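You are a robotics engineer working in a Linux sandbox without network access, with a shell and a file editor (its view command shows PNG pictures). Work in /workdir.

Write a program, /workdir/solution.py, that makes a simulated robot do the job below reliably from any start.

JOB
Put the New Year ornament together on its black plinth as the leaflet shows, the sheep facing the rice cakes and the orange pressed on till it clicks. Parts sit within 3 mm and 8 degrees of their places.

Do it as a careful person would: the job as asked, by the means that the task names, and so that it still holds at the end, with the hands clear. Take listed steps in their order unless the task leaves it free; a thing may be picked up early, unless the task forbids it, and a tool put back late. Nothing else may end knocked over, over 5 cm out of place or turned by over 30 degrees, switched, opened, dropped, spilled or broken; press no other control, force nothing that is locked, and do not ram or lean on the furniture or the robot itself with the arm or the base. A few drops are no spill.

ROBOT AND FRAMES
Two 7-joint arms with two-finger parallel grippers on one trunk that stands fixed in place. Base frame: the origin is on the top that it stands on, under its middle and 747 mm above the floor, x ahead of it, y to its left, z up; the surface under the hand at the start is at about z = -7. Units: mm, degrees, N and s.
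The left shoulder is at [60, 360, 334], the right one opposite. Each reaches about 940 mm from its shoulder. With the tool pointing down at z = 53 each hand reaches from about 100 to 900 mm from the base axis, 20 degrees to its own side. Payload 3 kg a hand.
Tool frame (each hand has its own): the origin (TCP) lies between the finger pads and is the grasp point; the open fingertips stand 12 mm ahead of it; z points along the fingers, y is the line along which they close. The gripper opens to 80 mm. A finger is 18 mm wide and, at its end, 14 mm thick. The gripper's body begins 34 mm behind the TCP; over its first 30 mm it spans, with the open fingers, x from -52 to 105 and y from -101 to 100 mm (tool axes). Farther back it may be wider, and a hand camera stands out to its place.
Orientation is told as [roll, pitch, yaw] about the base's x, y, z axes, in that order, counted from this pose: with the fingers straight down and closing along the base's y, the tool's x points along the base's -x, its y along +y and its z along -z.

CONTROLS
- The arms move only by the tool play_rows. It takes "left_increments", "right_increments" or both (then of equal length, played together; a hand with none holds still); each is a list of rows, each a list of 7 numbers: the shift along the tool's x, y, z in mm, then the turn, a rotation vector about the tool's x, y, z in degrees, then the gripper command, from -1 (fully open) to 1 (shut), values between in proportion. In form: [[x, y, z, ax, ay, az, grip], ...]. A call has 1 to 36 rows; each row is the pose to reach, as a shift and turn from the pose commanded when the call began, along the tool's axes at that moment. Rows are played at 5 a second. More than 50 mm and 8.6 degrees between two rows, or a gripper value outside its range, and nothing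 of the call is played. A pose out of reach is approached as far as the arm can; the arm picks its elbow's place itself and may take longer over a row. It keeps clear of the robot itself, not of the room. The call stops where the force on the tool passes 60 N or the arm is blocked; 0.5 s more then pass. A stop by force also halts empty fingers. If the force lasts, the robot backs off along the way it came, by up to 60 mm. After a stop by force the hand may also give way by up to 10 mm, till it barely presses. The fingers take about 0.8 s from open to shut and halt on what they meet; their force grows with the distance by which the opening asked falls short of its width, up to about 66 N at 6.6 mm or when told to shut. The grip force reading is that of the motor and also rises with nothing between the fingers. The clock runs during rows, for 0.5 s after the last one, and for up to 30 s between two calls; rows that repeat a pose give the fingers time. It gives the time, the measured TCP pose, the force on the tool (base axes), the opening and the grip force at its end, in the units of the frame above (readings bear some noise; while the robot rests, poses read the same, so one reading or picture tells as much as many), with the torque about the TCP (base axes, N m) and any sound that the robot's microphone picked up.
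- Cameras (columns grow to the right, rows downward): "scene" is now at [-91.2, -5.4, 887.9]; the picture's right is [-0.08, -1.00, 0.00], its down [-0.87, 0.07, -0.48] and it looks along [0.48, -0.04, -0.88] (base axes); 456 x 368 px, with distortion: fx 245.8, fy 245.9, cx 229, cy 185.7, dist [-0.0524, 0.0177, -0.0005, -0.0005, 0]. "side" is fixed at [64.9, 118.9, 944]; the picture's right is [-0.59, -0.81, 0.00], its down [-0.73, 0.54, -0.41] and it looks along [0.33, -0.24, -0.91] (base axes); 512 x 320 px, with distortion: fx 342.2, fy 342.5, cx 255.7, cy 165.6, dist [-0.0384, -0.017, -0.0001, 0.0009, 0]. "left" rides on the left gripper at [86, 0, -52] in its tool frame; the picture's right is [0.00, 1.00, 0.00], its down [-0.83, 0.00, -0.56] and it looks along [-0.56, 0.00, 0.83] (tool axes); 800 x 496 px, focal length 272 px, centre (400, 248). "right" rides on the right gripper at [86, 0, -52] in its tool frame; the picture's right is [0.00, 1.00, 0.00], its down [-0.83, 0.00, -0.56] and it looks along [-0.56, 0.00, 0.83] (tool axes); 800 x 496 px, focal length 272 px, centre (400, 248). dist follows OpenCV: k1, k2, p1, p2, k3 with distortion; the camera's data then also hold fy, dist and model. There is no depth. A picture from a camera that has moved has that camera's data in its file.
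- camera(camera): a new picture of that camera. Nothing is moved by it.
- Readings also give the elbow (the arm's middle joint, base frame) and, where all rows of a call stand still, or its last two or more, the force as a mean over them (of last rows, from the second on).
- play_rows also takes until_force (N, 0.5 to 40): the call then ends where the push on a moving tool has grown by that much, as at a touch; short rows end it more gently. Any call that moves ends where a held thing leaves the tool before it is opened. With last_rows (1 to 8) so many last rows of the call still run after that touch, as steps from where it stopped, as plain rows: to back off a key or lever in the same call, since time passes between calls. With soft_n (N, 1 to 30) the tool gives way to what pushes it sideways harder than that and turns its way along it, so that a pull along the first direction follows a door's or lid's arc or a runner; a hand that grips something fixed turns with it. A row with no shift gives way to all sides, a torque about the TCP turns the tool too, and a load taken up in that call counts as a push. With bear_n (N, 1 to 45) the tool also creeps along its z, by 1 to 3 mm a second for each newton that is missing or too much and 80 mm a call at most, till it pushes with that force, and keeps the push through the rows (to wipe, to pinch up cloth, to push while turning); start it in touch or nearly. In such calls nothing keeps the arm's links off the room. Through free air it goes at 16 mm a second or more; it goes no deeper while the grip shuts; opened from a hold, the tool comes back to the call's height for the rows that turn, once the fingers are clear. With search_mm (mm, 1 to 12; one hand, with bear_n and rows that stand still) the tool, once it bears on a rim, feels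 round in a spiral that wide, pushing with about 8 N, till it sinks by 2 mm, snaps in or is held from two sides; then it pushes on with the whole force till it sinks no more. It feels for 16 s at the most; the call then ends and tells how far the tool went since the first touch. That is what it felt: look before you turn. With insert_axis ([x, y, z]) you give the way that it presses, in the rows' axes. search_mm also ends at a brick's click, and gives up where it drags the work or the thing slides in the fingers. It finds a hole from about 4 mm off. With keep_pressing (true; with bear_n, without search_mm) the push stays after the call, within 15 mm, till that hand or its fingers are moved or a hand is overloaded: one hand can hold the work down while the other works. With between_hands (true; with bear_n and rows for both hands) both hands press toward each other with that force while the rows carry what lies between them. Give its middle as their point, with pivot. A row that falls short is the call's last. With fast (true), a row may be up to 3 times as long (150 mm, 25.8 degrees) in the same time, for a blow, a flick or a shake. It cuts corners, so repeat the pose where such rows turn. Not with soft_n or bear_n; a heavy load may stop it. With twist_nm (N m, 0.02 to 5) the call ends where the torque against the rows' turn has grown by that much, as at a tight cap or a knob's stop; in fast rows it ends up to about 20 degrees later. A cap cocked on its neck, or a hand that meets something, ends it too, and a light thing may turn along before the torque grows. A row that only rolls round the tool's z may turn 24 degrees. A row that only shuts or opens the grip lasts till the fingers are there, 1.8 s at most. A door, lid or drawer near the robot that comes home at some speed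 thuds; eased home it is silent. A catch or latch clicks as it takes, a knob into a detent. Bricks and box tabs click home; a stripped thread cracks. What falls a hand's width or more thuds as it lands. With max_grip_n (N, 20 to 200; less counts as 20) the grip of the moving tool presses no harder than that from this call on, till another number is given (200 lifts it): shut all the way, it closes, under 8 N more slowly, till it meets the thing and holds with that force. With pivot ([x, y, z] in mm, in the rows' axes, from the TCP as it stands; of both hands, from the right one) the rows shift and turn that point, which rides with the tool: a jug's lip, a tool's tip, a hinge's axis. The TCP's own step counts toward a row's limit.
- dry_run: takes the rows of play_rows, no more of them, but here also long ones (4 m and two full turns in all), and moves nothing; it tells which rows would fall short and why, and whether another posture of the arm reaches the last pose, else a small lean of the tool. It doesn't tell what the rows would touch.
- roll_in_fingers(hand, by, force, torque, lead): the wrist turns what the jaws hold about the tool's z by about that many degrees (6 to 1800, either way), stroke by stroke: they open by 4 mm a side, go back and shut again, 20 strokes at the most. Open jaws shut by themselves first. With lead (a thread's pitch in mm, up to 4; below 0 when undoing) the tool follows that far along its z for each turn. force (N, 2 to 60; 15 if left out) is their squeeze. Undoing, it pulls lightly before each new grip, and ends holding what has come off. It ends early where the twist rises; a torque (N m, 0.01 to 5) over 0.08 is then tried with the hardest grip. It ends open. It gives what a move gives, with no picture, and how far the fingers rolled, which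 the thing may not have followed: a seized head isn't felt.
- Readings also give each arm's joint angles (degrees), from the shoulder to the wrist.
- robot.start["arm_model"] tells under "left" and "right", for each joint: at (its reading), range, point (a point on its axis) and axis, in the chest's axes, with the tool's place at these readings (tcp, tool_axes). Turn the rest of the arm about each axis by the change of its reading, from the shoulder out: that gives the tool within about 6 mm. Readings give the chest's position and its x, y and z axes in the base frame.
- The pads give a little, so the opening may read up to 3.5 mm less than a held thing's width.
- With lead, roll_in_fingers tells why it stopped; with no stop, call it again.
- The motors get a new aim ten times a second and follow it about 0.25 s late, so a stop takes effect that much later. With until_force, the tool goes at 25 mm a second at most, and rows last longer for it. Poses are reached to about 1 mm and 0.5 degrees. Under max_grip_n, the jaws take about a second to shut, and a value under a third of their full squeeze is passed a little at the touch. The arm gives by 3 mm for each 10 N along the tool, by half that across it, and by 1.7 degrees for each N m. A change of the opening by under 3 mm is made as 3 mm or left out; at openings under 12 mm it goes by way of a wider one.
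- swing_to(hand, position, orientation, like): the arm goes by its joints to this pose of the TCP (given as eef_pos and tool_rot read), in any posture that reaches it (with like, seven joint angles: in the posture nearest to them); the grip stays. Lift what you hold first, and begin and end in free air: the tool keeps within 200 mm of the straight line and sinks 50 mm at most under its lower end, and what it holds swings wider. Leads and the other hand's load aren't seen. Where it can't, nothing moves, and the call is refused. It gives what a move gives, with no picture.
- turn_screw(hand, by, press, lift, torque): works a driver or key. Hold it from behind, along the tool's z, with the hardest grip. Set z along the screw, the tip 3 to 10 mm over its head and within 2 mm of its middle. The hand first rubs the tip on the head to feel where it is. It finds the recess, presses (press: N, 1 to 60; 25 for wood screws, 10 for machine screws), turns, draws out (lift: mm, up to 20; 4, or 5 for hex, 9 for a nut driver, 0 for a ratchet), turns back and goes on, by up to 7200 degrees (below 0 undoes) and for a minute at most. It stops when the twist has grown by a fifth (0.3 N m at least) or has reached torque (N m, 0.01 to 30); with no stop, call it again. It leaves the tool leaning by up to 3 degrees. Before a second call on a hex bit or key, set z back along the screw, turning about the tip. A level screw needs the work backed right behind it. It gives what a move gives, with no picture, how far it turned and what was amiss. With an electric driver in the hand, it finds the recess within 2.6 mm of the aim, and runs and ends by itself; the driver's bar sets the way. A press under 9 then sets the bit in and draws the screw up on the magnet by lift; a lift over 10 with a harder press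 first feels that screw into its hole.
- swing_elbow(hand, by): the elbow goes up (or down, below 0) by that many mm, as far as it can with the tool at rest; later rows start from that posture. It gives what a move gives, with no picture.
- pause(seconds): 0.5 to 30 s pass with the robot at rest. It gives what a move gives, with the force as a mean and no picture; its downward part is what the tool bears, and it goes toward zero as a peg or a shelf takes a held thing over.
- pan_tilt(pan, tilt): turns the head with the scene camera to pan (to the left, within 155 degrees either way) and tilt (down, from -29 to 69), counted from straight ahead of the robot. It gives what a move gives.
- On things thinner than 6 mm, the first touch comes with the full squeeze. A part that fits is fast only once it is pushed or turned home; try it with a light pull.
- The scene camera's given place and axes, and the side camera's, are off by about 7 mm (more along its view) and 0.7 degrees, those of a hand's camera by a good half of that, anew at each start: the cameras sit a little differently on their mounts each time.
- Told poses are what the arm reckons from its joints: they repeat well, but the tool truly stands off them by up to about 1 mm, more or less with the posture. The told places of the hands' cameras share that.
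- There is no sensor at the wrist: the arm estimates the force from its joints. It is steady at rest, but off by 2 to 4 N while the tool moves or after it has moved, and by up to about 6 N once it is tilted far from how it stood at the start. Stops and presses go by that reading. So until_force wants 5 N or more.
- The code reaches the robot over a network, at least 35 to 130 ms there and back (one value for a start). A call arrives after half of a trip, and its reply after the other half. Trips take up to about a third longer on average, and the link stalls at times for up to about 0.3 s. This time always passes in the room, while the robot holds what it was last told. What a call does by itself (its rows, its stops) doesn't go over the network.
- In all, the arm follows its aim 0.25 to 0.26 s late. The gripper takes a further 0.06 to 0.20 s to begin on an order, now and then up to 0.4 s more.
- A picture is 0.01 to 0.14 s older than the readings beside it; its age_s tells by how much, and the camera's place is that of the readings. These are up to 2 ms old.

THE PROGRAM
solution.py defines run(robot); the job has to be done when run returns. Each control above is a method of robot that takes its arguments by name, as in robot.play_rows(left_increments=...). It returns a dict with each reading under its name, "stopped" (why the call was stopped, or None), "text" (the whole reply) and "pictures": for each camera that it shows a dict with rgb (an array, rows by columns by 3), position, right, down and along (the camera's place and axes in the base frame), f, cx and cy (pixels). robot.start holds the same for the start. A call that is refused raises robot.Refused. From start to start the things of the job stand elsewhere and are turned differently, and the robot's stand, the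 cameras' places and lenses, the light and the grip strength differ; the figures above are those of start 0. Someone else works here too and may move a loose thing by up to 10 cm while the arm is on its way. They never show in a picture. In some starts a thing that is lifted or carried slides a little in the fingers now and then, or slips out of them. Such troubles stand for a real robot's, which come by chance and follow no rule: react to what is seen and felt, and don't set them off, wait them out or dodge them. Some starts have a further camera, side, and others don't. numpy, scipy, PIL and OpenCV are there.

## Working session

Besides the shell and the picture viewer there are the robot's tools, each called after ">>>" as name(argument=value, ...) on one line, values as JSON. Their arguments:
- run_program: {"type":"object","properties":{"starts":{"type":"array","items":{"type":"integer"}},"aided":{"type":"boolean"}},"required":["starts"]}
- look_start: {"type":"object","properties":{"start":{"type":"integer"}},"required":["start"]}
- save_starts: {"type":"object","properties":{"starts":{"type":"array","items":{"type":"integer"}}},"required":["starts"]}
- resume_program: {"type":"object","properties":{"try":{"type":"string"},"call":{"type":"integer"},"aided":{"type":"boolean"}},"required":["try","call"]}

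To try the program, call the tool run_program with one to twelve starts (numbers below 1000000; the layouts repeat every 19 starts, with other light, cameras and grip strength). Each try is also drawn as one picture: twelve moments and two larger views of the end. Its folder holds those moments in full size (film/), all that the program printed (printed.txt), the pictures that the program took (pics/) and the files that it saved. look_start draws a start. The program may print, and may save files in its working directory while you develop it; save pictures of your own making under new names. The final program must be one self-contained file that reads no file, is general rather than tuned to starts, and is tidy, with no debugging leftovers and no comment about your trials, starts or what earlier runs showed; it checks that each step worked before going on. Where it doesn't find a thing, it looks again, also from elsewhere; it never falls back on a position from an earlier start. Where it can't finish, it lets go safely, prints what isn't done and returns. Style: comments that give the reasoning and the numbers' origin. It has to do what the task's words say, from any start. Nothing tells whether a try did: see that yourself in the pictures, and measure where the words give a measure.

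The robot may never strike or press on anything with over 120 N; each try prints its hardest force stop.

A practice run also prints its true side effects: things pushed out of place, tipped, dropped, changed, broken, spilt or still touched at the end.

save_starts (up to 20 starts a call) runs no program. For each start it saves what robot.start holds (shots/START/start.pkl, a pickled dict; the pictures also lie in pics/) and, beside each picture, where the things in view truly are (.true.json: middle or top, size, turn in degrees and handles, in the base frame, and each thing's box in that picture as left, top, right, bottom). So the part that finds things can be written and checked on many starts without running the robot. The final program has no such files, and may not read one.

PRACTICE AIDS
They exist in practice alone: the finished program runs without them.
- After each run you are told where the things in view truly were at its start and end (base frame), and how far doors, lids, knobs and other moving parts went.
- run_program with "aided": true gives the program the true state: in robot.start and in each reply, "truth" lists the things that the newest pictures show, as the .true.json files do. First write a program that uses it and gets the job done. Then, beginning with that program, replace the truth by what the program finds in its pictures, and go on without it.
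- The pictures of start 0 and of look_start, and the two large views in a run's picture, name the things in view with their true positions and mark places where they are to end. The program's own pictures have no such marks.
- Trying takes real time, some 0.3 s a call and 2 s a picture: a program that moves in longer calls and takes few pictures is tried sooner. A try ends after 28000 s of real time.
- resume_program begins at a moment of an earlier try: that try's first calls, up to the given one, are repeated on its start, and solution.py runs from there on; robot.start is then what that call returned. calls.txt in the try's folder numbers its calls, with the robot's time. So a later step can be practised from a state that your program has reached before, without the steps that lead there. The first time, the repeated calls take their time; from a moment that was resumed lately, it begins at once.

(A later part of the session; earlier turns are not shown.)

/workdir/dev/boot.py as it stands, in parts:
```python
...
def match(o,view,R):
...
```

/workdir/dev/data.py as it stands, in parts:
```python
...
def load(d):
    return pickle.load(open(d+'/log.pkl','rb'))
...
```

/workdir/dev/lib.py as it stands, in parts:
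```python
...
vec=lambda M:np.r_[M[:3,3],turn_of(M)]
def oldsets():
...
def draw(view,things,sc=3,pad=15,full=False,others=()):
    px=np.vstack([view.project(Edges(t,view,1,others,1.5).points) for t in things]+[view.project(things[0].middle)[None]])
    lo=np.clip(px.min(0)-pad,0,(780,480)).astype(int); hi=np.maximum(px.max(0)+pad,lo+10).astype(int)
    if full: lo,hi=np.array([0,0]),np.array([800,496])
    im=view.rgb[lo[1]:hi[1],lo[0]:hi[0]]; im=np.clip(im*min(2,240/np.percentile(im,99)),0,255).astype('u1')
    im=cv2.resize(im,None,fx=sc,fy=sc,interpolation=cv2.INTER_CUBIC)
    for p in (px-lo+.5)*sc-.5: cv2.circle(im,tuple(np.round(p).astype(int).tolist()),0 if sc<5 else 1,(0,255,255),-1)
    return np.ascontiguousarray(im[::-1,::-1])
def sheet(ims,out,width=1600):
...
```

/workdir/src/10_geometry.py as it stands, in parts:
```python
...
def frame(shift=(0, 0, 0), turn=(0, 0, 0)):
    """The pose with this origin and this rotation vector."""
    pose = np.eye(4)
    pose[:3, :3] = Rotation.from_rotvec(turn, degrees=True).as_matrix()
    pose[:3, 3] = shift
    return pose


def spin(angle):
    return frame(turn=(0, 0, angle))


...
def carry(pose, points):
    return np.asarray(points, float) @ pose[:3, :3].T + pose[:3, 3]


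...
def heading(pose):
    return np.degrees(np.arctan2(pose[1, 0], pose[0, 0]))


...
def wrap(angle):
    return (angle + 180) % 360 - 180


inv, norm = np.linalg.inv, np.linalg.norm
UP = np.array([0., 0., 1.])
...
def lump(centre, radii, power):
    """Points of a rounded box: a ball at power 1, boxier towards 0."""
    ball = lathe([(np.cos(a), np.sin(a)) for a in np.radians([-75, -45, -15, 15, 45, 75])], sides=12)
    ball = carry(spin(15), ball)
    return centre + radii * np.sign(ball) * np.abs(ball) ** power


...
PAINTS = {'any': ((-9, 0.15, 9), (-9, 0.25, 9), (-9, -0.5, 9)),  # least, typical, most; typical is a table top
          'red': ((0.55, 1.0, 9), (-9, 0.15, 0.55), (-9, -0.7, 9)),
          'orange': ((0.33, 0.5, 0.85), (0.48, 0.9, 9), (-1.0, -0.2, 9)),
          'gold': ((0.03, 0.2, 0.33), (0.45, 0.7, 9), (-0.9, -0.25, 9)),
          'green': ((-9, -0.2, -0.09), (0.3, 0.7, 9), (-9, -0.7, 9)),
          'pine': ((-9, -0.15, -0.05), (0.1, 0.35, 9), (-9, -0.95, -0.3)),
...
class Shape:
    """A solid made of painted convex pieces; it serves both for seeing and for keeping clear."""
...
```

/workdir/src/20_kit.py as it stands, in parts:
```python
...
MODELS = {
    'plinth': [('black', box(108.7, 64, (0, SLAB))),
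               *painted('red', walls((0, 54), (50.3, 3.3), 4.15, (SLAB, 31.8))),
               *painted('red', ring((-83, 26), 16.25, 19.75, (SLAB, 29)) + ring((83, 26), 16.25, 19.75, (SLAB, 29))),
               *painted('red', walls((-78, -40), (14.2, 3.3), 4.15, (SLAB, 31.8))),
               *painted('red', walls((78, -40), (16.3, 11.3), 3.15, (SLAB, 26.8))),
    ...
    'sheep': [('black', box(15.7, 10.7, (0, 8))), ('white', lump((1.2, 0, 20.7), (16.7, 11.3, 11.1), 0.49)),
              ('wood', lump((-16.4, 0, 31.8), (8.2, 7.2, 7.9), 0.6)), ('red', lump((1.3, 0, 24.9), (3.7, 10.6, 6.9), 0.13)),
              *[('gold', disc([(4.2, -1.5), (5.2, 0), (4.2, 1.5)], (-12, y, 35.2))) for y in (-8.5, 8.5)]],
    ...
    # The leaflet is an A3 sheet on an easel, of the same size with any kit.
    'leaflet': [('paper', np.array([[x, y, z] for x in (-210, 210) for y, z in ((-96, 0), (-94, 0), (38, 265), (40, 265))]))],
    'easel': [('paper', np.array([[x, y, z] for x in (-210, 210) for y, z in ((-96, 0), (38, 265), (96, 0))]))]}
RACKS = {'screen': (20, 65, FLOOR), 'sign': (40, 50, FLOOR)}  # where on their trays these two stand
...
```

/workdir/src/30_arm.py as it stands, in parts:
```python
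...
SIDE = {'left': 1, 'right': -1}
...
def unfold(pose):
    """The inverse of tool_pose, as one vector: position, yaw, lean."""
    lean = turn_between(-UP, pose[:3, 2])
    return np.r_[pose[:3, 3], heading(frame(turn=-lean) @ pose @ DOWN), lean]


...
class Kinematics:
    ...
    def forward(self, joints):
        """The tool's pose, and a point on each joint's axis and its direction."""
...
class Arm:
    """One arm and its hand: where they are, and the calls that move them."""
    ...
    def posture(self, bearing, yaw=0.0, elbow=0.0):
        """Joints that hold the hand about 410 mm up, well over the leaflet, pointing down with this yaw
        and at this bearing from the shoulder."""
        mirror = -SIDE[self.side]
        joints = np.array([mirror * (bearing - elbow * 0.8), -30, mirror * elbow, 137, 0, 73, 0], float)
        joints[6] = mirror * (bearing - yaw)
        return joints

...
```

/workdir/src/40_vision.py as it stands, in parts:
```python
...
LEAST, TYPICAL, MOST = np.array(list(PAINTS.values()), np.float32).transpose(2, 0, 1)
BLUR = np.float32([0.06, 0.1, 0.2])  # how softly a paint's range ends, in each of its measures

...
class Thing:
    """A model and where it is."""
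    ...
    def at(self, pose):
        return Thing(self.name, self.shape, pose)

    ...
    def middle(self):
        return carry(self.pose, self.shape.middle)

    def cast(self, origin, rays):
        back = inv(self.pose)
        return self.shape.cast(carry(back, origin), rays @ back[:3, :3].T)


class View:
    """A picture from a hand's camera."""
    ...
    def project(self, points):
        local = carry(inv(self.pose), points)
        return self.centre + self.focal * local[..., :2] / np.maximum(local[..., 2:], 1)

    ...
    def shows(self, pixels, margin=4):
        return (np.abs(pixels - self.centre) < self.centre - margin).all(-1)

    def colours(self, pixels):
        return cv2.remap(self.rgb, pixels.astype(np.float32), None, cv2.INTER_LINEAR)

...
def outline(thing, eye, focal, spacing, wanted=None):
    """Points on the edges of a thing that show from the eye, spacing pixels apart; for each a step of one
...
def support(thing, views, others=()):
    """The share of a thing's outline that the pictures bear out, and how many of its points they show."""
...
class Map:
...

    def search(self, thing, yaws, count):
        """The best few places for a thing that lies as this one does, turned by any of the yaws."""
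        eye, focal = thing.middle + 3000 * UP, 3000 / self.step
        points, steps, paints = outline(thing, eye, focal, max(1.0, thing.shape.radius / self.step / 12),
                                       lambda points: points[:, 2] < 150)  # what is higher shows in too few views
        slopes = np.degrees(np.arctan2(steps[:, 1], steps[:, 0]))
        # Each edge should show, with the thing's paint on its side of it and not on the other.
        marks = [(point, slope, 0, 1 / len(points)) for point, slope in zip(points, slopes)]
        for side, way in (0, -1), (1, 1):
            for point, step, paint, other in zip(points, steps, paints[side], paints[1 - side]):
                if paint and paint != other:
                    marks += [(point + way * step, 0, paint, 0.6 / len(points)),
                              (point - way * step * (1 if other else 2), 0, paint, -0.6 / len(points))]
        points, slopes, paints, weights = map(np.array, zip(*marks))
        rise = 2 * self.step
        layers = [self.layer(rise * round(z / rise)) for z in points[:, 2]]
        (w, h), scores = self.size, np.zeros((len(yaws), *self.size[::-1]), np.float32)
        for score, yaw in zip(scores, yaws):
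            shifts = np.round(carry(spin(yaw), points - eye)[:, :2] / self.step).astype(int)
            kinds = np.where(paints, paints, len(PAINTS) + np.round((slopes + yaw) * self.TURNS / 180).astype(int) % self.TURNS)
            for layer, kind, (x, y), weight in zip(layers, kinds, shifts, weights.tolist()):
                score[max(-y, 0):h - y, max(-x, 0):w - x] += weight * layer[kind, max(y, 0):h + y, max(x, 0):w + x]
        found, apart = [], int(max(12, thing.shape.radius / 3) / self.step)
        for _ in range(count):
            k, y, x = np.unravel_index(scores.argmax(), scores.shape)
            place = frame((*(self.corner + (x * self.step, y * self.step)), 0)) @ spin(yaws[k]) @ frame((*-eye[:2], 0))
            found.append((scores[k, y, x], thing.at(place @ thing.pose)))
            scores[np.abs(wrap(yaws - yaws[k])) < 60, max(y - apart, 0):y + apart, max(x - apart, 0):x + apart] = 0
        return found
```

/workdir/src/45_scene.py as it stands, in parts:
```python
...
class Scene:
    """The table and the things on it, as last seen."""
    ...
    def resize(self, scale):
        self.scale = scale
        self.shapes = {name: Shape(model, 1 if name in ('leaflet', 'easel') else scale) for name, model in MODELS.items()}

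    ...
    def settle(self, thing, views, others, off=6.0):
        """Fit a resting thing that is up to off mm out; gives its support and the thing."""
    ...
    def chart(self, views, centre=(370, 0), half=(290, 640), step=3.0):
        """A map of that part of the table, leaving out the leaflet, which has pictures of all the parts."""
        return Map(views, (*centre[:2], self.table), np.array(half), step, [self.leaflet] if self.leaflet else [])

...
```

View /workdir/v/a.png

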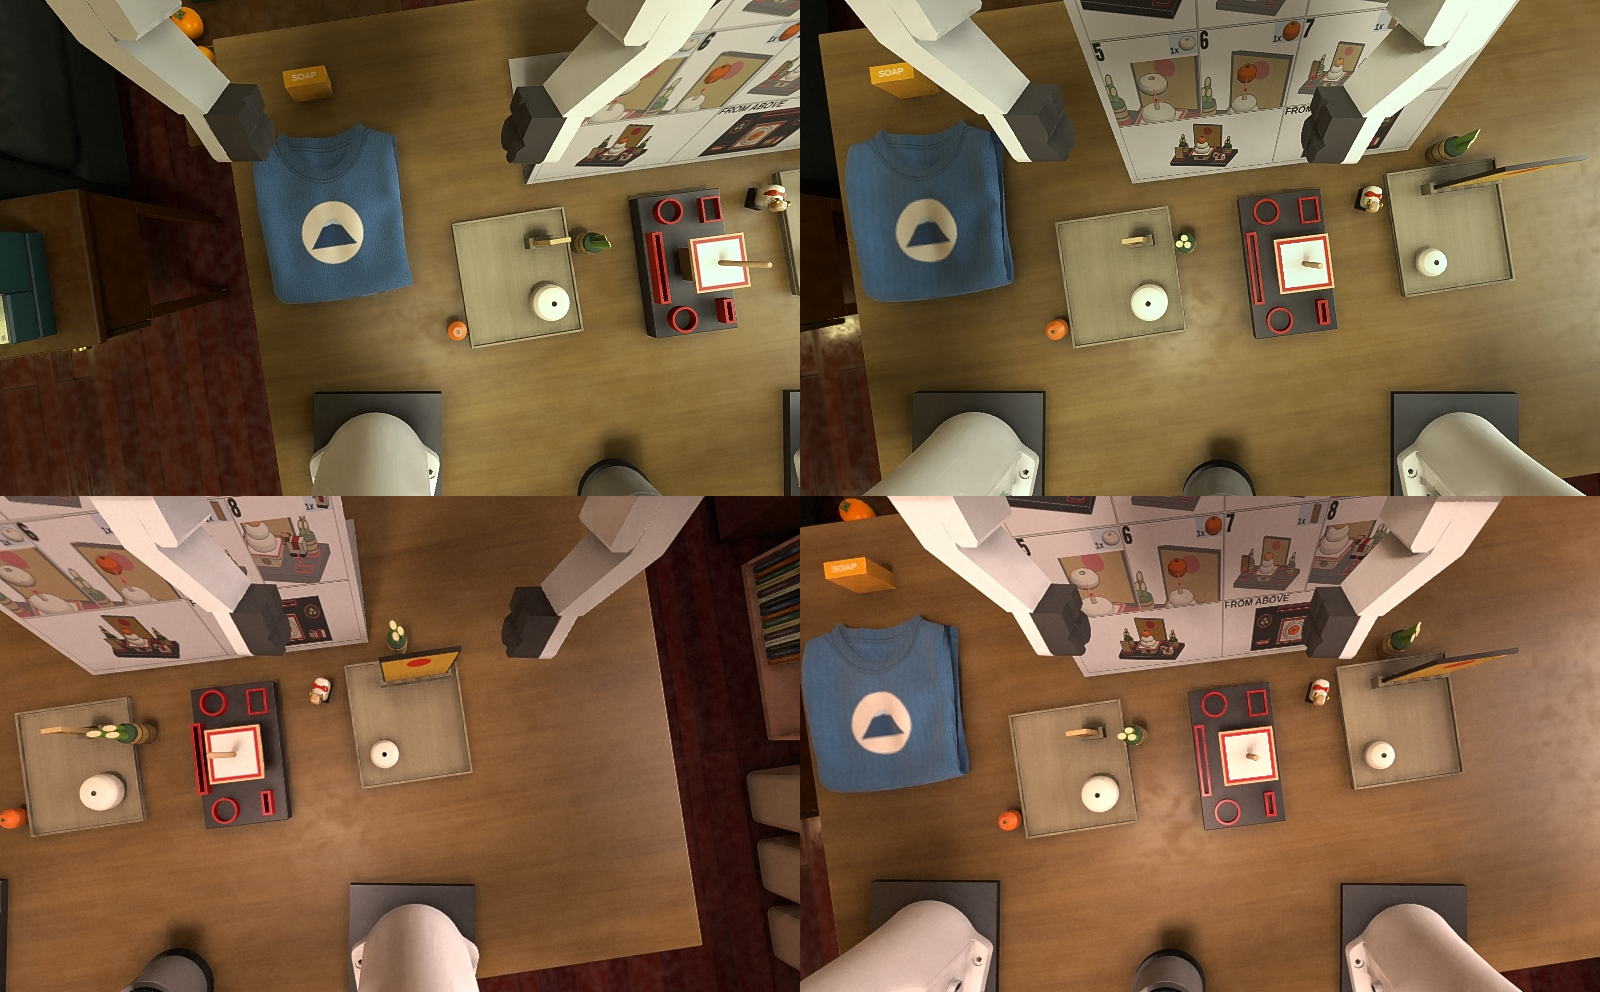

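View /workdir/v/b.png

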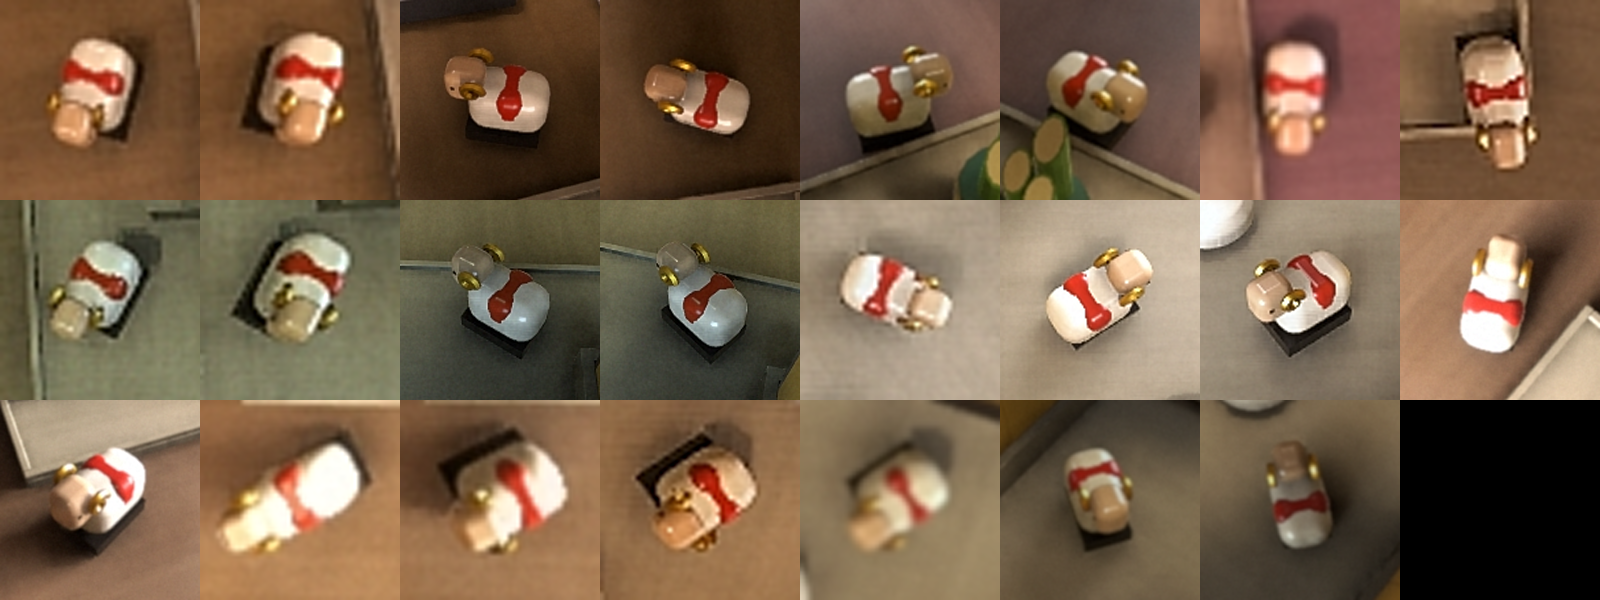

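```bash
cd /workdir && export OMP_NUM_THREADS=1 OPENBLAS_NUM_THREADS=1 && cat > /tmp/b.py <<'E'
exec(open('/workdir/dev/lib.py').read())
SS=oldsets()
ims=[]
for S in SS:
    sc=Scene(); sc.table=S.table; sc.resize(S.scale)
    vs=[v for v in S.views if v.tag in('survey','plinth')]
    M=sc.chart(vs)
    P=[P for n,P in S.things if n=='sheep']
    if not P: continue
    t=Thing('sheep',sc.shapes['sheep'],P[0])
    g=M.search(sc.new('sheep',floor=3),np.arange(-180,180,15),12)
    print(S.d,'true support',np.round(support(t,vs),2),[ '%.2f %d %d'%(s,norm(x.middle-t.middle),wrap(heading(x.pose)-heading(t.pose))) for s,x in g])
    for v in S.views:
        if v.tag=='clay sheep': ims.append(draw(v,[t],4))
sheet(ims,'v/b.png')
E
python3 /tmp/b.py
```

```text
runs/006_start0 true support [  0.51 835.8 ] ['0.70 176 -165', '0.69 175 14', '0.67 186 14', '0.64 3 0', '0.63 711 104', '0.62 695 -45', '0.62 648 104', '0.62 210 -165', '0.60 99 14', '0.60 190 14', '0.60 187 -165', '0.59 634 -75']
runs/007_start3 true support [  0.32 231.2 ] ['0.72 278 32', '0.71 251 -147', '0.71 380 17', '0.67 265 17', '0.66 257 -147', '0.66 377 -147', '0.66 253 32', '0.64 267 17', '0.64 334 -162', '0.63 262 -147', '0.63 278 -147', '0.63 267 -147']
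runs/007_start4 true support [  0.34 297.4 ] ['0.67 360 -22', '0.60 365 142', '0.59 269 -37', '0.58 361 157', '0.57 271 157', '0.56 365 -37', '0.55 270 157', '0.55 280 -37', '0.54 282 157', '0.53 283 157', '0.53 266 -22', '0.53 511 -112']
runs/007_start6 true support [  0.51 646.  ] ['0.66 300 102', '0.64 208 87', '0.64 734 117', '0.63 234 -77', '0.62 716 -62', '0.62 161 -92', '0.61 297 -77', '0.61 781 117', '0.58 204 102', '0.58 185 87', '0.58 3 12', '0.58 196 -77']
runs/007_start10 true support [  0.41 399.8 ] ['0.68 381 37', '0.66 316 37', '0.66 246 -142', '0.65 378 -142', '0.62 316 -142', '0.62 258 37', '0.61 778 37', '0.61 298 -142', '0.60 258 -142', '0.60 301 37', '0.60 273 37', '0.60 283 -142']
runs/007_start15 true support [  0.33 537.2 ] ['0.71 288 63', '0.69 189 -116', '0.67 215 63', '0.67 279 -116', '0.65 189 63', '0.64 286 -116', '0.64 282 63', '0.63 280 -116', '0.63 283 -116', '0.62 279 63', '0.61 263 -116', '0.61 262 -116']
runs/007_start16 true support [  0.37 422.  ] ['0.70 174 -94', '0.67 291 85', '0.66 246 85', '0.65 174 70', '0.63 268 -109', '0.61 274 -109', '0.59 278 85', '0.59 289 -109', '0.59 268 70', '0.59 271 85', '0.59 283 70', '0.58 282 -109']
```

View /workdir/v/b.png

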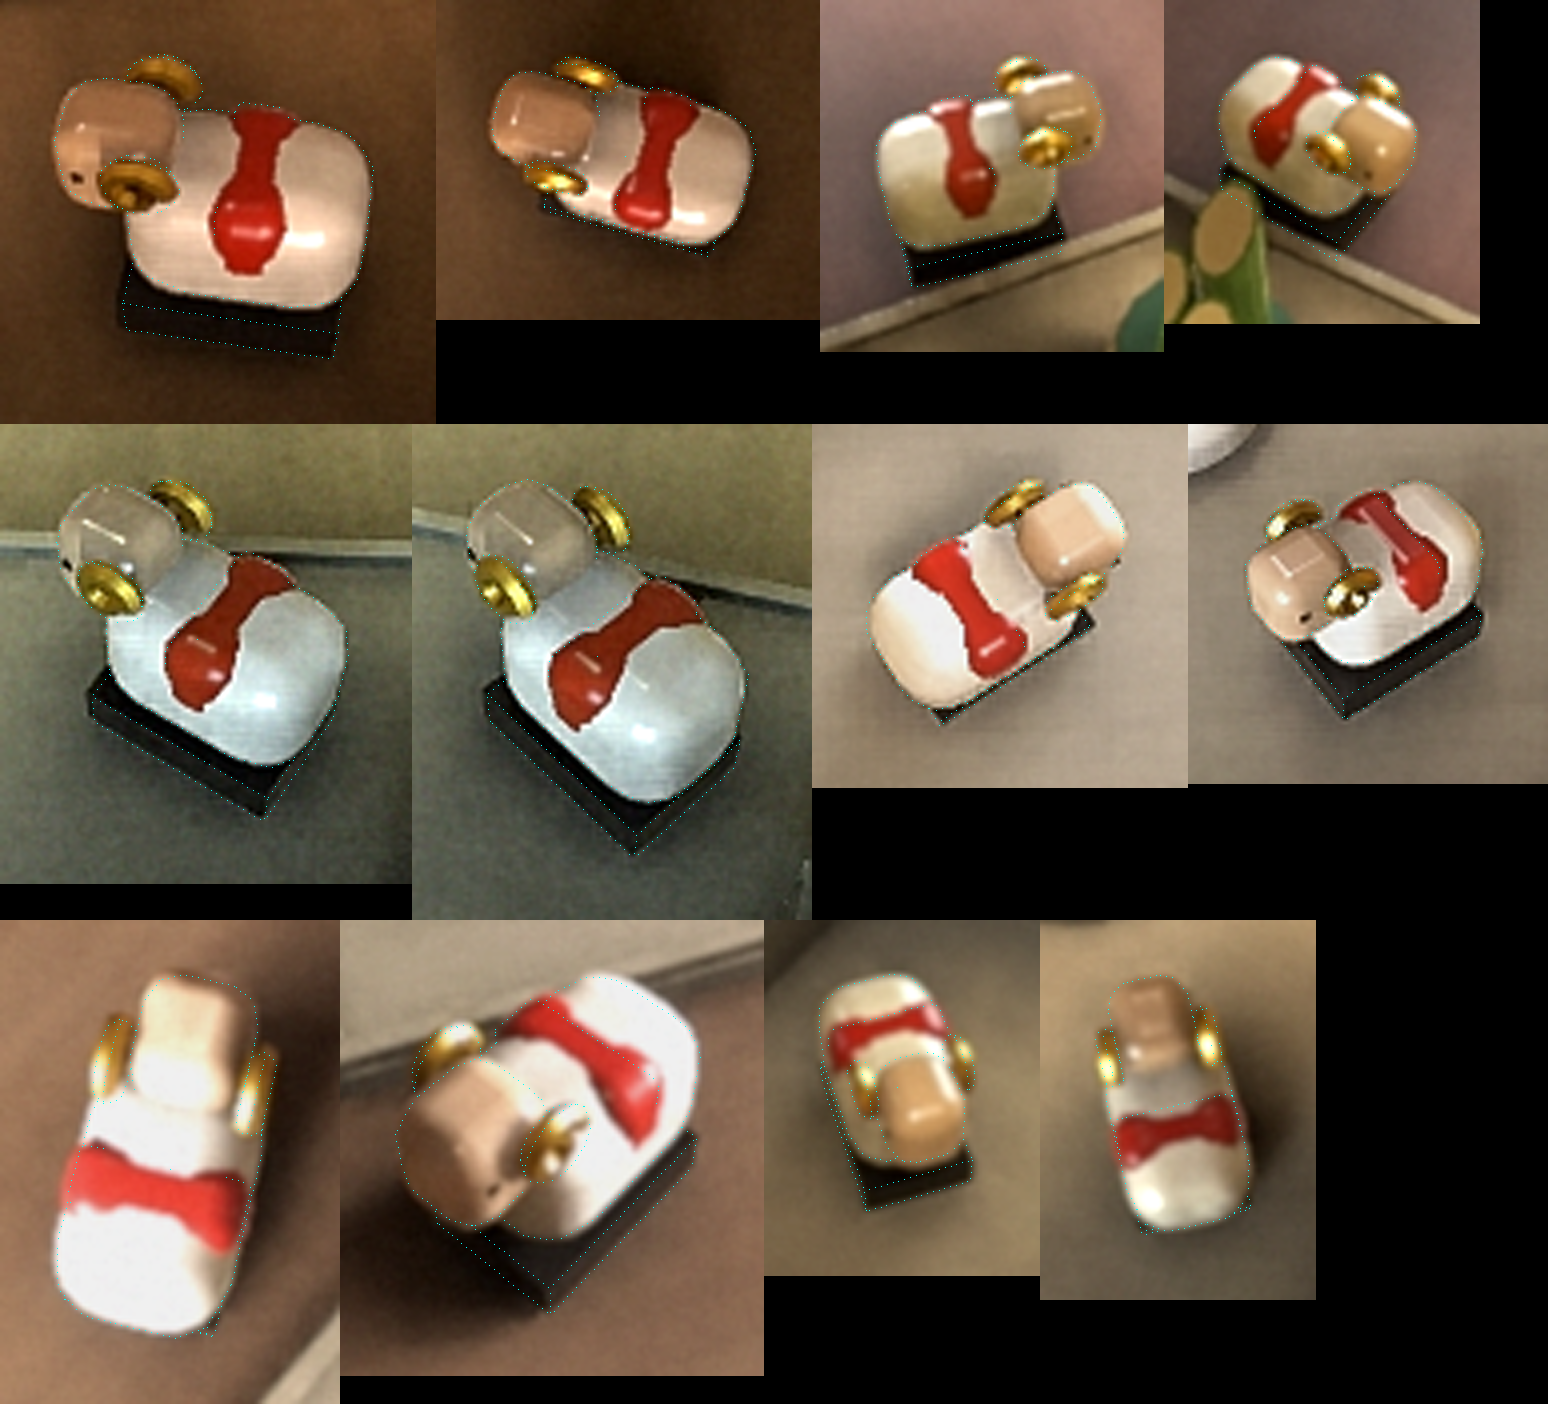

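```bash
cd /workdir && export OMP_NUM_THREADS=1 OPENBLAS_NUM_THREADS=1 && python3 - <<'E'
import re
s=open('src/40_vision.py').read()
a=s.index('    def search(self, thing, yaws, count):')
s=s[:a]+'''    def match(self, points, slopes, paints, weights, yaw):
        """For each cell, the weighted sum of what lies under a set of marks that is centred there and turned
        by yaw. A mark asks for its paint or, where it has none, for an edge with its slope."""
        (w, h), total, rise = self.size, np.zeros(self.size[::-1], np.float32), 2 * self.step
        shifts = np.round(carry(spin(yaw), points)[:, :2] / self.step).astype(int)
        kinds = np.where(paints, paints, len(PAINTS) + np.round((slopes + yaw) * self.TURNS / 180).astype(int) % self.TURNS)
        for z, kind, (x, y), weight in zip(points[:, 2].tolist(), kinds, shifts.tolist(), weights.tolist()):
            layer = self.layer(rise * round(z / rise))
            total[max(-y, 0):h - y, max(-x, 0):w - x] += weight * layer[kind, max(y, 0):h + y, max(x, 0):w + x]
        return total

    def search(self, thing, yaws, count):
        """The best few places for a thing that lies as this one does, turned by any of the yaws."""
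        thing = thing.at(frame((*-thing.middle[:2], 0)) @ thing.pose)
        eye, radius = thing.middle + 3000 * UP, thing.shape.radius
        points, steps, paints = outline(thing, eye, 3000 / self.step, max(1.0, radius / self.step / 12),
                                        lambda points: points[:, 2] < 150)  # what is higher shows in too few views
        # Each edge should show, with the thing's paint on its side of it and not on the other.
        marks = [(point, np.degrees(np.arctan2(step[1], step[0])), 0, 1) for point, step in zip(points, steps)]
        for side, way in (0, -1), (1, 1):
            for point, step, paint, other in zip(points, steps, paints[side], paints[1 - side]):
                if paint and paint != other:
                    marks += [(point + way * step, 0, paint, 0.6), (point - way * step * (1 if other else 2), 0, paint, -0.6)]
        marks = [*map(np.array, zip(*marks))]
        scores = np.array([self.match(*marks, yaw) for yaw in yaws]) / len(points)
        # And none of its vivid paints may be missing.
        rays = np.c_[np.mgrid[-radius:radius:24j, -radius:radius:24j].reshape(2, -1).T, np.full(576, -3000)]
        far, piece, _ = thing.cast(eye, rays)
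        points, paints = (eye + rays * far[:, None])[np.isfinite(far)], thing.shape.paints[piece[np.isfinite(far)]]
        for paint in VIVID:
            patch = points[paints == paint]
            if len(patch) > 0.06 * len(points):
                patch = patch[::len(patch) // 12 + 1]
                ones = np.ones(len(patch), int)
                scores *= np.minimum([0.3 + 1.4 * self.match(patch, ones, paint * ones, ones / len(ones), yaw) for yaw in yaws], 1)
        found, apart = [], int(max(12, radius / 3) / self.step)
        for _ in range(count):
            k, y, x = np.unravel_index(scores.argmax(), scores.shape)
            place = frame((*(self.corner + (x * self.step, y * self.step)), 0)) @ spin(yaws[k])
            found.append((scores[k, y, x], thing.at(place @ thing.pose)))
            scores[np.abs(wrap(yaws - yaws[k])) < 60, max(y - apart, 0):y + apart, max(x - apart, 0):x + apart] = 0
        return found
'''
s=s.replace("BLUR = np.float32","VIVID = [list(PAINTS).index(paint) for paint in ('red', 'orange', 'gold', 'green', 'white')]\nBLUR = np.float32")
s=s.replace("points, paints = (eye + rays * far[:, None])[np.isfinite(far)], thing.shape.paints[piece[np.isfinite(far)]]","hit = np.isfinite(far)\n        points, paints = eye + rays[hit] * far[hit, None], thing.shape.paints[piece[hit]]")
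open('src/40_vision.py','w').write(s)
s=open('src/20_kit.py').read()
s=s.replace("((-96, 0), (-94, 0), (38, 265), (40, 265))","((-96, 5), (-94, 5), (52, 263), (54, 263))").replace("((-96, 0), (38, 265), (96, 0))","((-98, 0), (-98, 7), (50, 266), (56, 266), (96, 0))")
s=s.replace("lump((1.3, 0, 24.9), (3.7, 10.6, 6.9), 0.13)","lump((1.3, 0, 25.1), (3.7, 10.6, 6.9), 0.13)")
open('src/20_kit.py','w').write(s)
s=open('src/45_scene.py').read()
s=s.replace("[self.leaflet] if self.leaflet else [])","[t for t in (self.leaflet, self.plinth) if t])")
open('src/45_scene.py','w').write(s)
E
python3 /tmp/b.py; python3 - <<'E'
exec(open('/workdir/dev/lib.py').read())
t=Thing('s',Shape(MODELS['sheep']),np.eye(4))
for y in range(-12,13,2):
    r=np.array([[x,y,-3000.] for x in range(-26,20)]); far,p,_=t.cast(np.array([0,0,3000.]),r); print(''.join(list(PAINTS)[t.shape.paints[k]][1] if np.isfinite(f) else ' ' for f,k in zip(far,p)))
print([ (p[:,2].max(),p[:,1].max()) for p in t.shape.pieces])
E
```

```text
runs/006_start0 true support [  0.51 837.4 ] ['0.47 3 0', '0.40 9 179', '0.25 13 -105', '0.15 15 -15', '0.15 218 -135', '0.14 6 104', '0.14 8 -90', '0.13 290 -135', '0.12 13 44', '0.12 191 14', '0.12 258 -150', '0.12 260 59']
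runs/007_start3 true support [  0.32 231.2 ] ['0.27 9 17', '0.18 15 -42', '0.17 903 92', '0.16 915 -87', '0.16 905 92', '0.16 918 92', '0.15 438 -147', '0.15 919 92', '0.13 432 17', '0.11 435 92', '0.11 9 77', '0.11 12 -102']
runs/007_start4 true support [  0.34 300.4 ] ['0.21 3 7', '0.16 8 -67', '0.13 13 -7', '0.12 536 -7', '0.10 5 67', '0.10 557 -157', '0.10 530 52', '0.10 352 -22', '0.10 520 -37', '0.09 353 -37', '0.09 354 157', '0.09 550 52']
runs/007_start6 true support [  0.51 651.6 ] ['0.37 3 12', '0.18 13 177', '0.17 759 117', '0.17 778 117', '0.17 764 117', '0.15 777 -62', '0.15 364 -122', '0.14 6 -47', '0.13 767 -47', '0.13 775 117', '0.13 304 -77', '0.12 349 -137']
runs/007_start10 true support [  0.41 403.2 ] ['0.22 3 -7', '0.16 442 -37', '0.16 3 97', '0.15 3 -112', '0.15 456 127', '0.13 419 22', '0.13 7 172', '0.13 407 -67', '0.12 842 22', '0.12 401 -157', '0.12 461 -52', '0.12 419 -67']
runs/007_start15 true support [  0.33 540.2 ] ['0.12 461 -86', '0.11 457 78', '0.11 5 18', '0.11 455 -101', '0.10 440 -116', '0.10 429 138', '0.10 284 -56', '0.10 446 93', '0.10 444 153', '0.09 285 63', '0.09 282 -131', '0.09 476 78']
runs/007_start16 true support [  0.37 423.  ] ['0.34 2 10', '0.20 4 -49', '0.16 434 55', '0.15 297 -94', '0.15 296 55', '0.14 289 -94', '0.14 271 -109', '0.14 445 -49', '0.14 274 -94', '0.13 266 -94', '0.13 302 -94', '0.13 282 70']
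                                              
          ooooooooohhhhheeeeeeehhhhhhhhhll    
         oooooooooohhhhheeeeeeeehhhhhhhhhhh   
    oooooooooooohhhhhhhheeeeeeehhhhhhhhhhhhh  
  ooooooooooooooohhhhhhheeeeeeehhhhhhhhhhhhh  
  oooooooooooooooohhhhhheeeeeeehhhhhhhhhhhhh  
  oooooooooooooooohhhhhheeeeeeehhhhhhhhhhhhh  
  oooooooooooooooohhhhhheeeeeeehhhhhhhhhhhhh  
  ooooooooooooooohhhhhhheeeeeeehhhhhhhhhhhhh  
    oooooooooooohhhhhhhheeeeeeehhhhhhhhhhhhh  
         oooooooooohhhhheeeeeeeehhhhhhhhhhh   
          ooooooooohhhhheeeeeeehhhhhhhhhll    
                                              
[(np.float64(8.0), np.float64(10.7)), (np.float64(31.61303203471701), np.float64(10.922532509987693)), (np.float64(39.537369873395654), np.float64(6.9066115432728905)), (np.float64(31.968972566634267), np.float64(10.504883673271282)), (np.float64(40.400000000000006), np.float64(-7.0)), (np.float64(40.400000000000006), np.float64(10.0))]
```

```bash
cd /workdir && export OMP_NUM_THREADS=1 OPENBLAS_NUM_THREADS=1 && df -h /workdir | tail -1 && free -g | head -2 && cat dev/rect.py && python3 - <<'E'
exec(open('/workdir/dev/lib.py').read())
st=pickle.load(open('shots/0/start.pkl','rb'))
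print(st.keys()); print(np.array(st['arm_model']['left']['range']).T)
for s in SIDE:
    a=Arm(NS(start=st),s)
    for b in (50,-10,-45):
        q=a.posture(b*SIDE[s]); print(s,b,q,unfold(a.model.forward(q)[0]))
    q=a.posture(0,30); print(q,unfold(a.model.forward(q)[0]))
    q=a.posture(0,0,30); print(q,unfold(a.model.forward(q)[0]))
# leaflet rectified
best=[]
for S in (0,3,4,6,10,15,16,5,8,9,12,13):
    st=pickle.load(open(f'shots/{S}/start.pkl','rb'))
    import json
    tl=[t for f in glob.glob(f'shots/{S}/pics/*.true.json') for t in json.load(open(f))['things'] if 'leaflet' in t['name']][0]
    L=frame((*tl['centre'][:2],tl['foot_top_z'][0]))@spin(tl['yaw'])
    for s in SIDE:
        a=Arm(NS(start=st),s); a.mount_error=np.eye(4); v=View(st['pictures'][s],a)
        u,w=np.meshgrid(np.linspace(-210,210,840),np.linspace(1,0.6,240))
        P=carry(L,np.stack([u,-96+148*w,5+258*w],-1)); px=v.project(P)
        best.append((v.shows(px[:,:630]).mean(),v.colours(px).astype('u1')))
best.sort(key=lambda b:-b[0]); sheet([b[1] for b in best[:4]],'v/a.png',1700)
E
```

```text
/dev/vda        252G  2.1G   80G   3% /
               total        used        free      shared  buff/cache   available
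Mem:               3           0           3           0           0           3
import numpy as np, cv2
def rect(pic,O,U,V,ur,vr,sc=4,grid=10):
    a=np.arange(ur[0]*sc,ur[1]*sc)/sc; b=np.arange(vr[1]*sc,vr[0]*sc,-1)/sc
    A,B=np.meshgrid(a,b)
    W=np.array(O)+A[...,None]*U+B[...,None]*V-pic['position']
    u=pic['cx']+pic['f']*(W@pic['right'])/(W@pic['along']); v=pic['cy']+pic['f']*(W@pic['down'])/(W@pic['along'])
    im=cv2.remap(pic['rgb'],u.astype('f4'),v.astype('f4'),cv2.INTER_CUBIC); g=im.copy()
    for x in range(int(np.ceil(ur[0]/grid)*grid),int(ur[1]),grid):
        X=int((x-ur[0])*sc); cv2.line(g,(X,0),(X,im.shape[0]),(0,255,255),1)
    for y in range(int(np.ceil(vr[0]/grid)*grid),int(vr[1]),grid):
        Y=int((vr[1]-y)*sc); cv2.line(g,(0,Y),(im.shape[1],Y),(0,255,255),1)
    im=cv2.addWeighted(im,.7,g,.3,0)
    for x in range(int(np.ceil(ur[0]/grid)*grid),int(ur[1]),grid): cv2.putText(im,str(x),(int((x-ur[0])*sc)-8,12),0,.35,(255,255,0))
    for y in range(int(np.ceil(vr[0]/grid)*grid),int(vr[1]),grid): cv2.putText(im,str(y),(0,int((vr[1]-y)*sc)+3),0,.35,(255,255,0))
    return im
dict_keys(['stopped', 'text', 'time_s', 'left_eef_pos', 'left_tool_rot', 'left_force', 'left_wrist_torque', 'left_finger_gap', 'left_grip_force', 'left_joint angles', 'left_elbow', 'right_eef_pos', 'right_tool_rot', 'right_force', 'right_wrist_torque', 'right_finger_gap', 'right_grip_force', 'right_joint angles', 'right_elbow', 'chest position', 'chest axes', 'head pan, tilt', 'pictures', 'arm_model'])
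[[-164.  -99. -164.    6. -164.  -33. -209.]
 [ 164.   99.  164.  174.  164.  179.  119.]]
left 50 [-50. -30.  -0. 137.   0.  73. -50.] [312.81 660.71 408.66  -0.03  -0.     0.01   0.  ]
left -10 [ 10. -30.  -0. 137.   0.  73.  10.] [446.95 291.63 408.66  -0.03   0.01   0.01  -0.  ]
left -45 [ 45. -30.  -0. 137.   0.  73.  45.] [337.79  82.19 408.66  -0.03   0.01   0.    -0.  ]
[ -0. -30.  -0. 137.   0.  73.  30.] [452.93 359.81 408.66  29.97   0.01   0.01  -0.  ]
[ 24. -30. -30. 137.   0.  73.   0.] [455.74 390.26 383.37   2.1  -14.59   2.84   0.  ]
right 50 [-50. -30.   0. 137.   0.  73. -50.] [ 312.24 -661.07  408.72   -0.03   -0.     -0.      0.  ]
right -10 [ 10. -30.   0. 137.   0.  73.  10.] [ 446.79 -292.01  408.72   -0.03    0.     -0.01    0.  ]
right -45 [ 45. -30.   0. 137.   0.  73.  45.] [337.81 -82.4  408.72  -0.03   0.    -0.     0.  ]
[  0. -30.   0. 137.   0.  73. -30.] [ 452.72 -360.26  408.72   29.97    0.     -0.01    0.  ]
[-24. -30.  30. 137.   0.  73.   0.] [ 455.54 -329.75  383.45    2.1   -14.6     2.82    0.  ]
```

View /workdir/v/a.png

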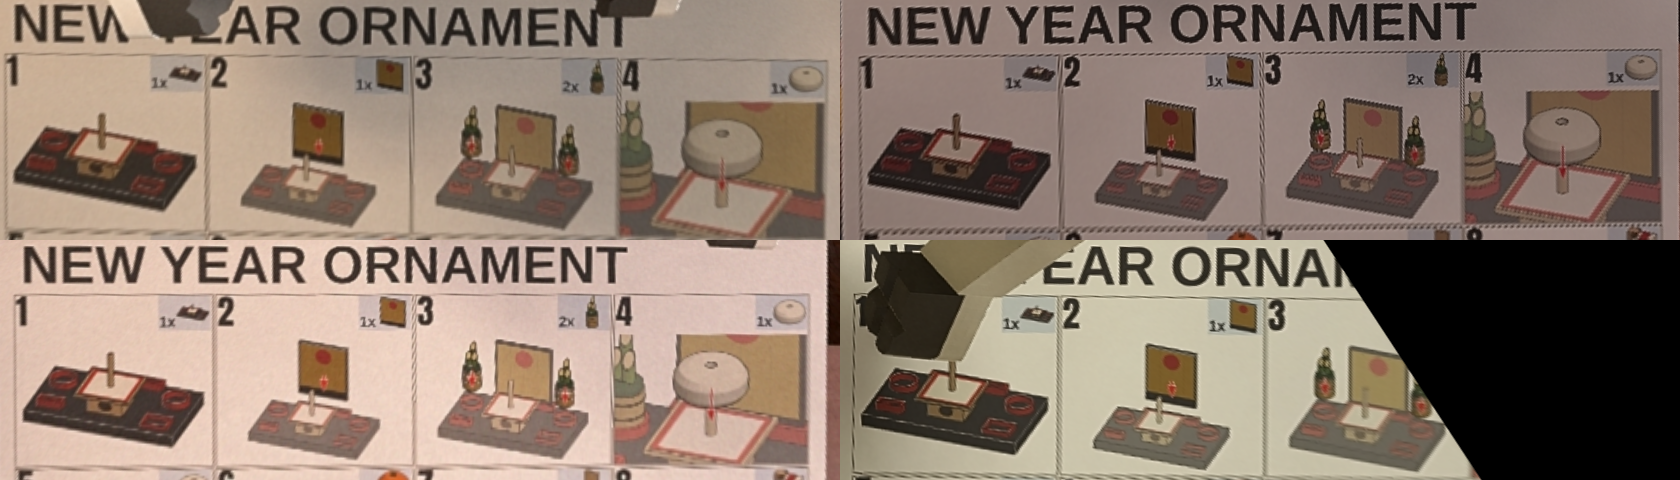

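```bash
cd /workdir && export OMP_NUM_THREADS=1 OPENBLAS_NUM_THREADS=1 && cat > /tmp/b.py <<'E'
exec(open('/workdir/dev/lib.py').read())
SS=oldsets(); ims=[]
for S in SS:
    sc=Scene(); sc.table=S.table; sc.resize(S.scale)
    P=[P for n,P in S.things if n=='screen']
    tr=[t for t in S.truth if t['name']=='gold screen'][0]; tb=[t for t in S.truth if t['name']=='gold screen board'][0]
    T=frame((*tb['centre'][:2],S.table))@spin(tb['yaw'])
    t=Thing('screen',sc.shapes['screen'],T@frame(np.multiply(RACKS['screen'],S.scale)))
    w=Thing('screen tray',sc.shapes['screen tray'],T)
    vs=[v for v in S.views if v.tag in('survey','plinth')]
    s,f=sc.settle(t,vs,[w],3); s2,w2=sc.settle(w,vs,[f],3)
    print(S.d,tr['tilt'],round(s,2),vec(inv(t.pose)@f.pose),round(s2,2),vec(inv(w.pose)@w2.pose))
    if S.d[-2:] in('15','16'):
        for v in S.views:
            if v.tag=='survey' and v.shows(v.project(f.middle)): ims.append(draw(v,[f,w2],2.5))
    for v in S.views:
        if v.tag=='gold screen' and S.d[-2:] in('15','16','t0'): ims.append(draw(v,[f],1.5,others=[w2]))
sheet(ims,'v/b.png')
E
python3 /tmp/b.py
```

```text
runs/006_start0 0 0.64 [-0.32 -0.29 -0.34 -0.19  0.16  0.13] 0.49 [ 0.07 -0.37 -0.65  0.02 -0.24  0.15]
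runs/007_start3 0 0.58 [ 1.4  -0.03 -1.31 -0.12  0.21  0.05] 0.5 [ 1.07 -0.25 -0.87  0.02 -0.31 -0.12]
runs/007_start4 0 0.5 [-0.52  0.38  0.04  0.19  0.01 -0.41] 0.59 [-0.07  0.3  -0.16 -0.05 -0.2  -0.3 ]
runs/007_start6 0 0.64 [ 1.27  0.42  0.2   0.55 -0.34 -0.44] 0.44 [ 0.79  0.24 -0.66 -0.05 -0.29 -0.11]
runs/007_start10 0 0.7 [ 1.61  0.06  0.12  0.22 -0.34 -0.11] 0.58 [ 0.63 -0.21 -0.82  0.02 -0.01 -0.1 ]
runs/007_start15 0 0.57 [ 0.38 -0.88  0.25 -0.04 -0.13  0.11] 0.61 [ 0.42 -1.35 -0.3  -0.09  0.1   0.27]
runs/007_start16 0 0.55 [ 0.48 -0.52 -0.19  0.07  0.14  0.62] 0.47 [ 0.95 -0.98 -1.13  0.14 -0.36  0.16]
```

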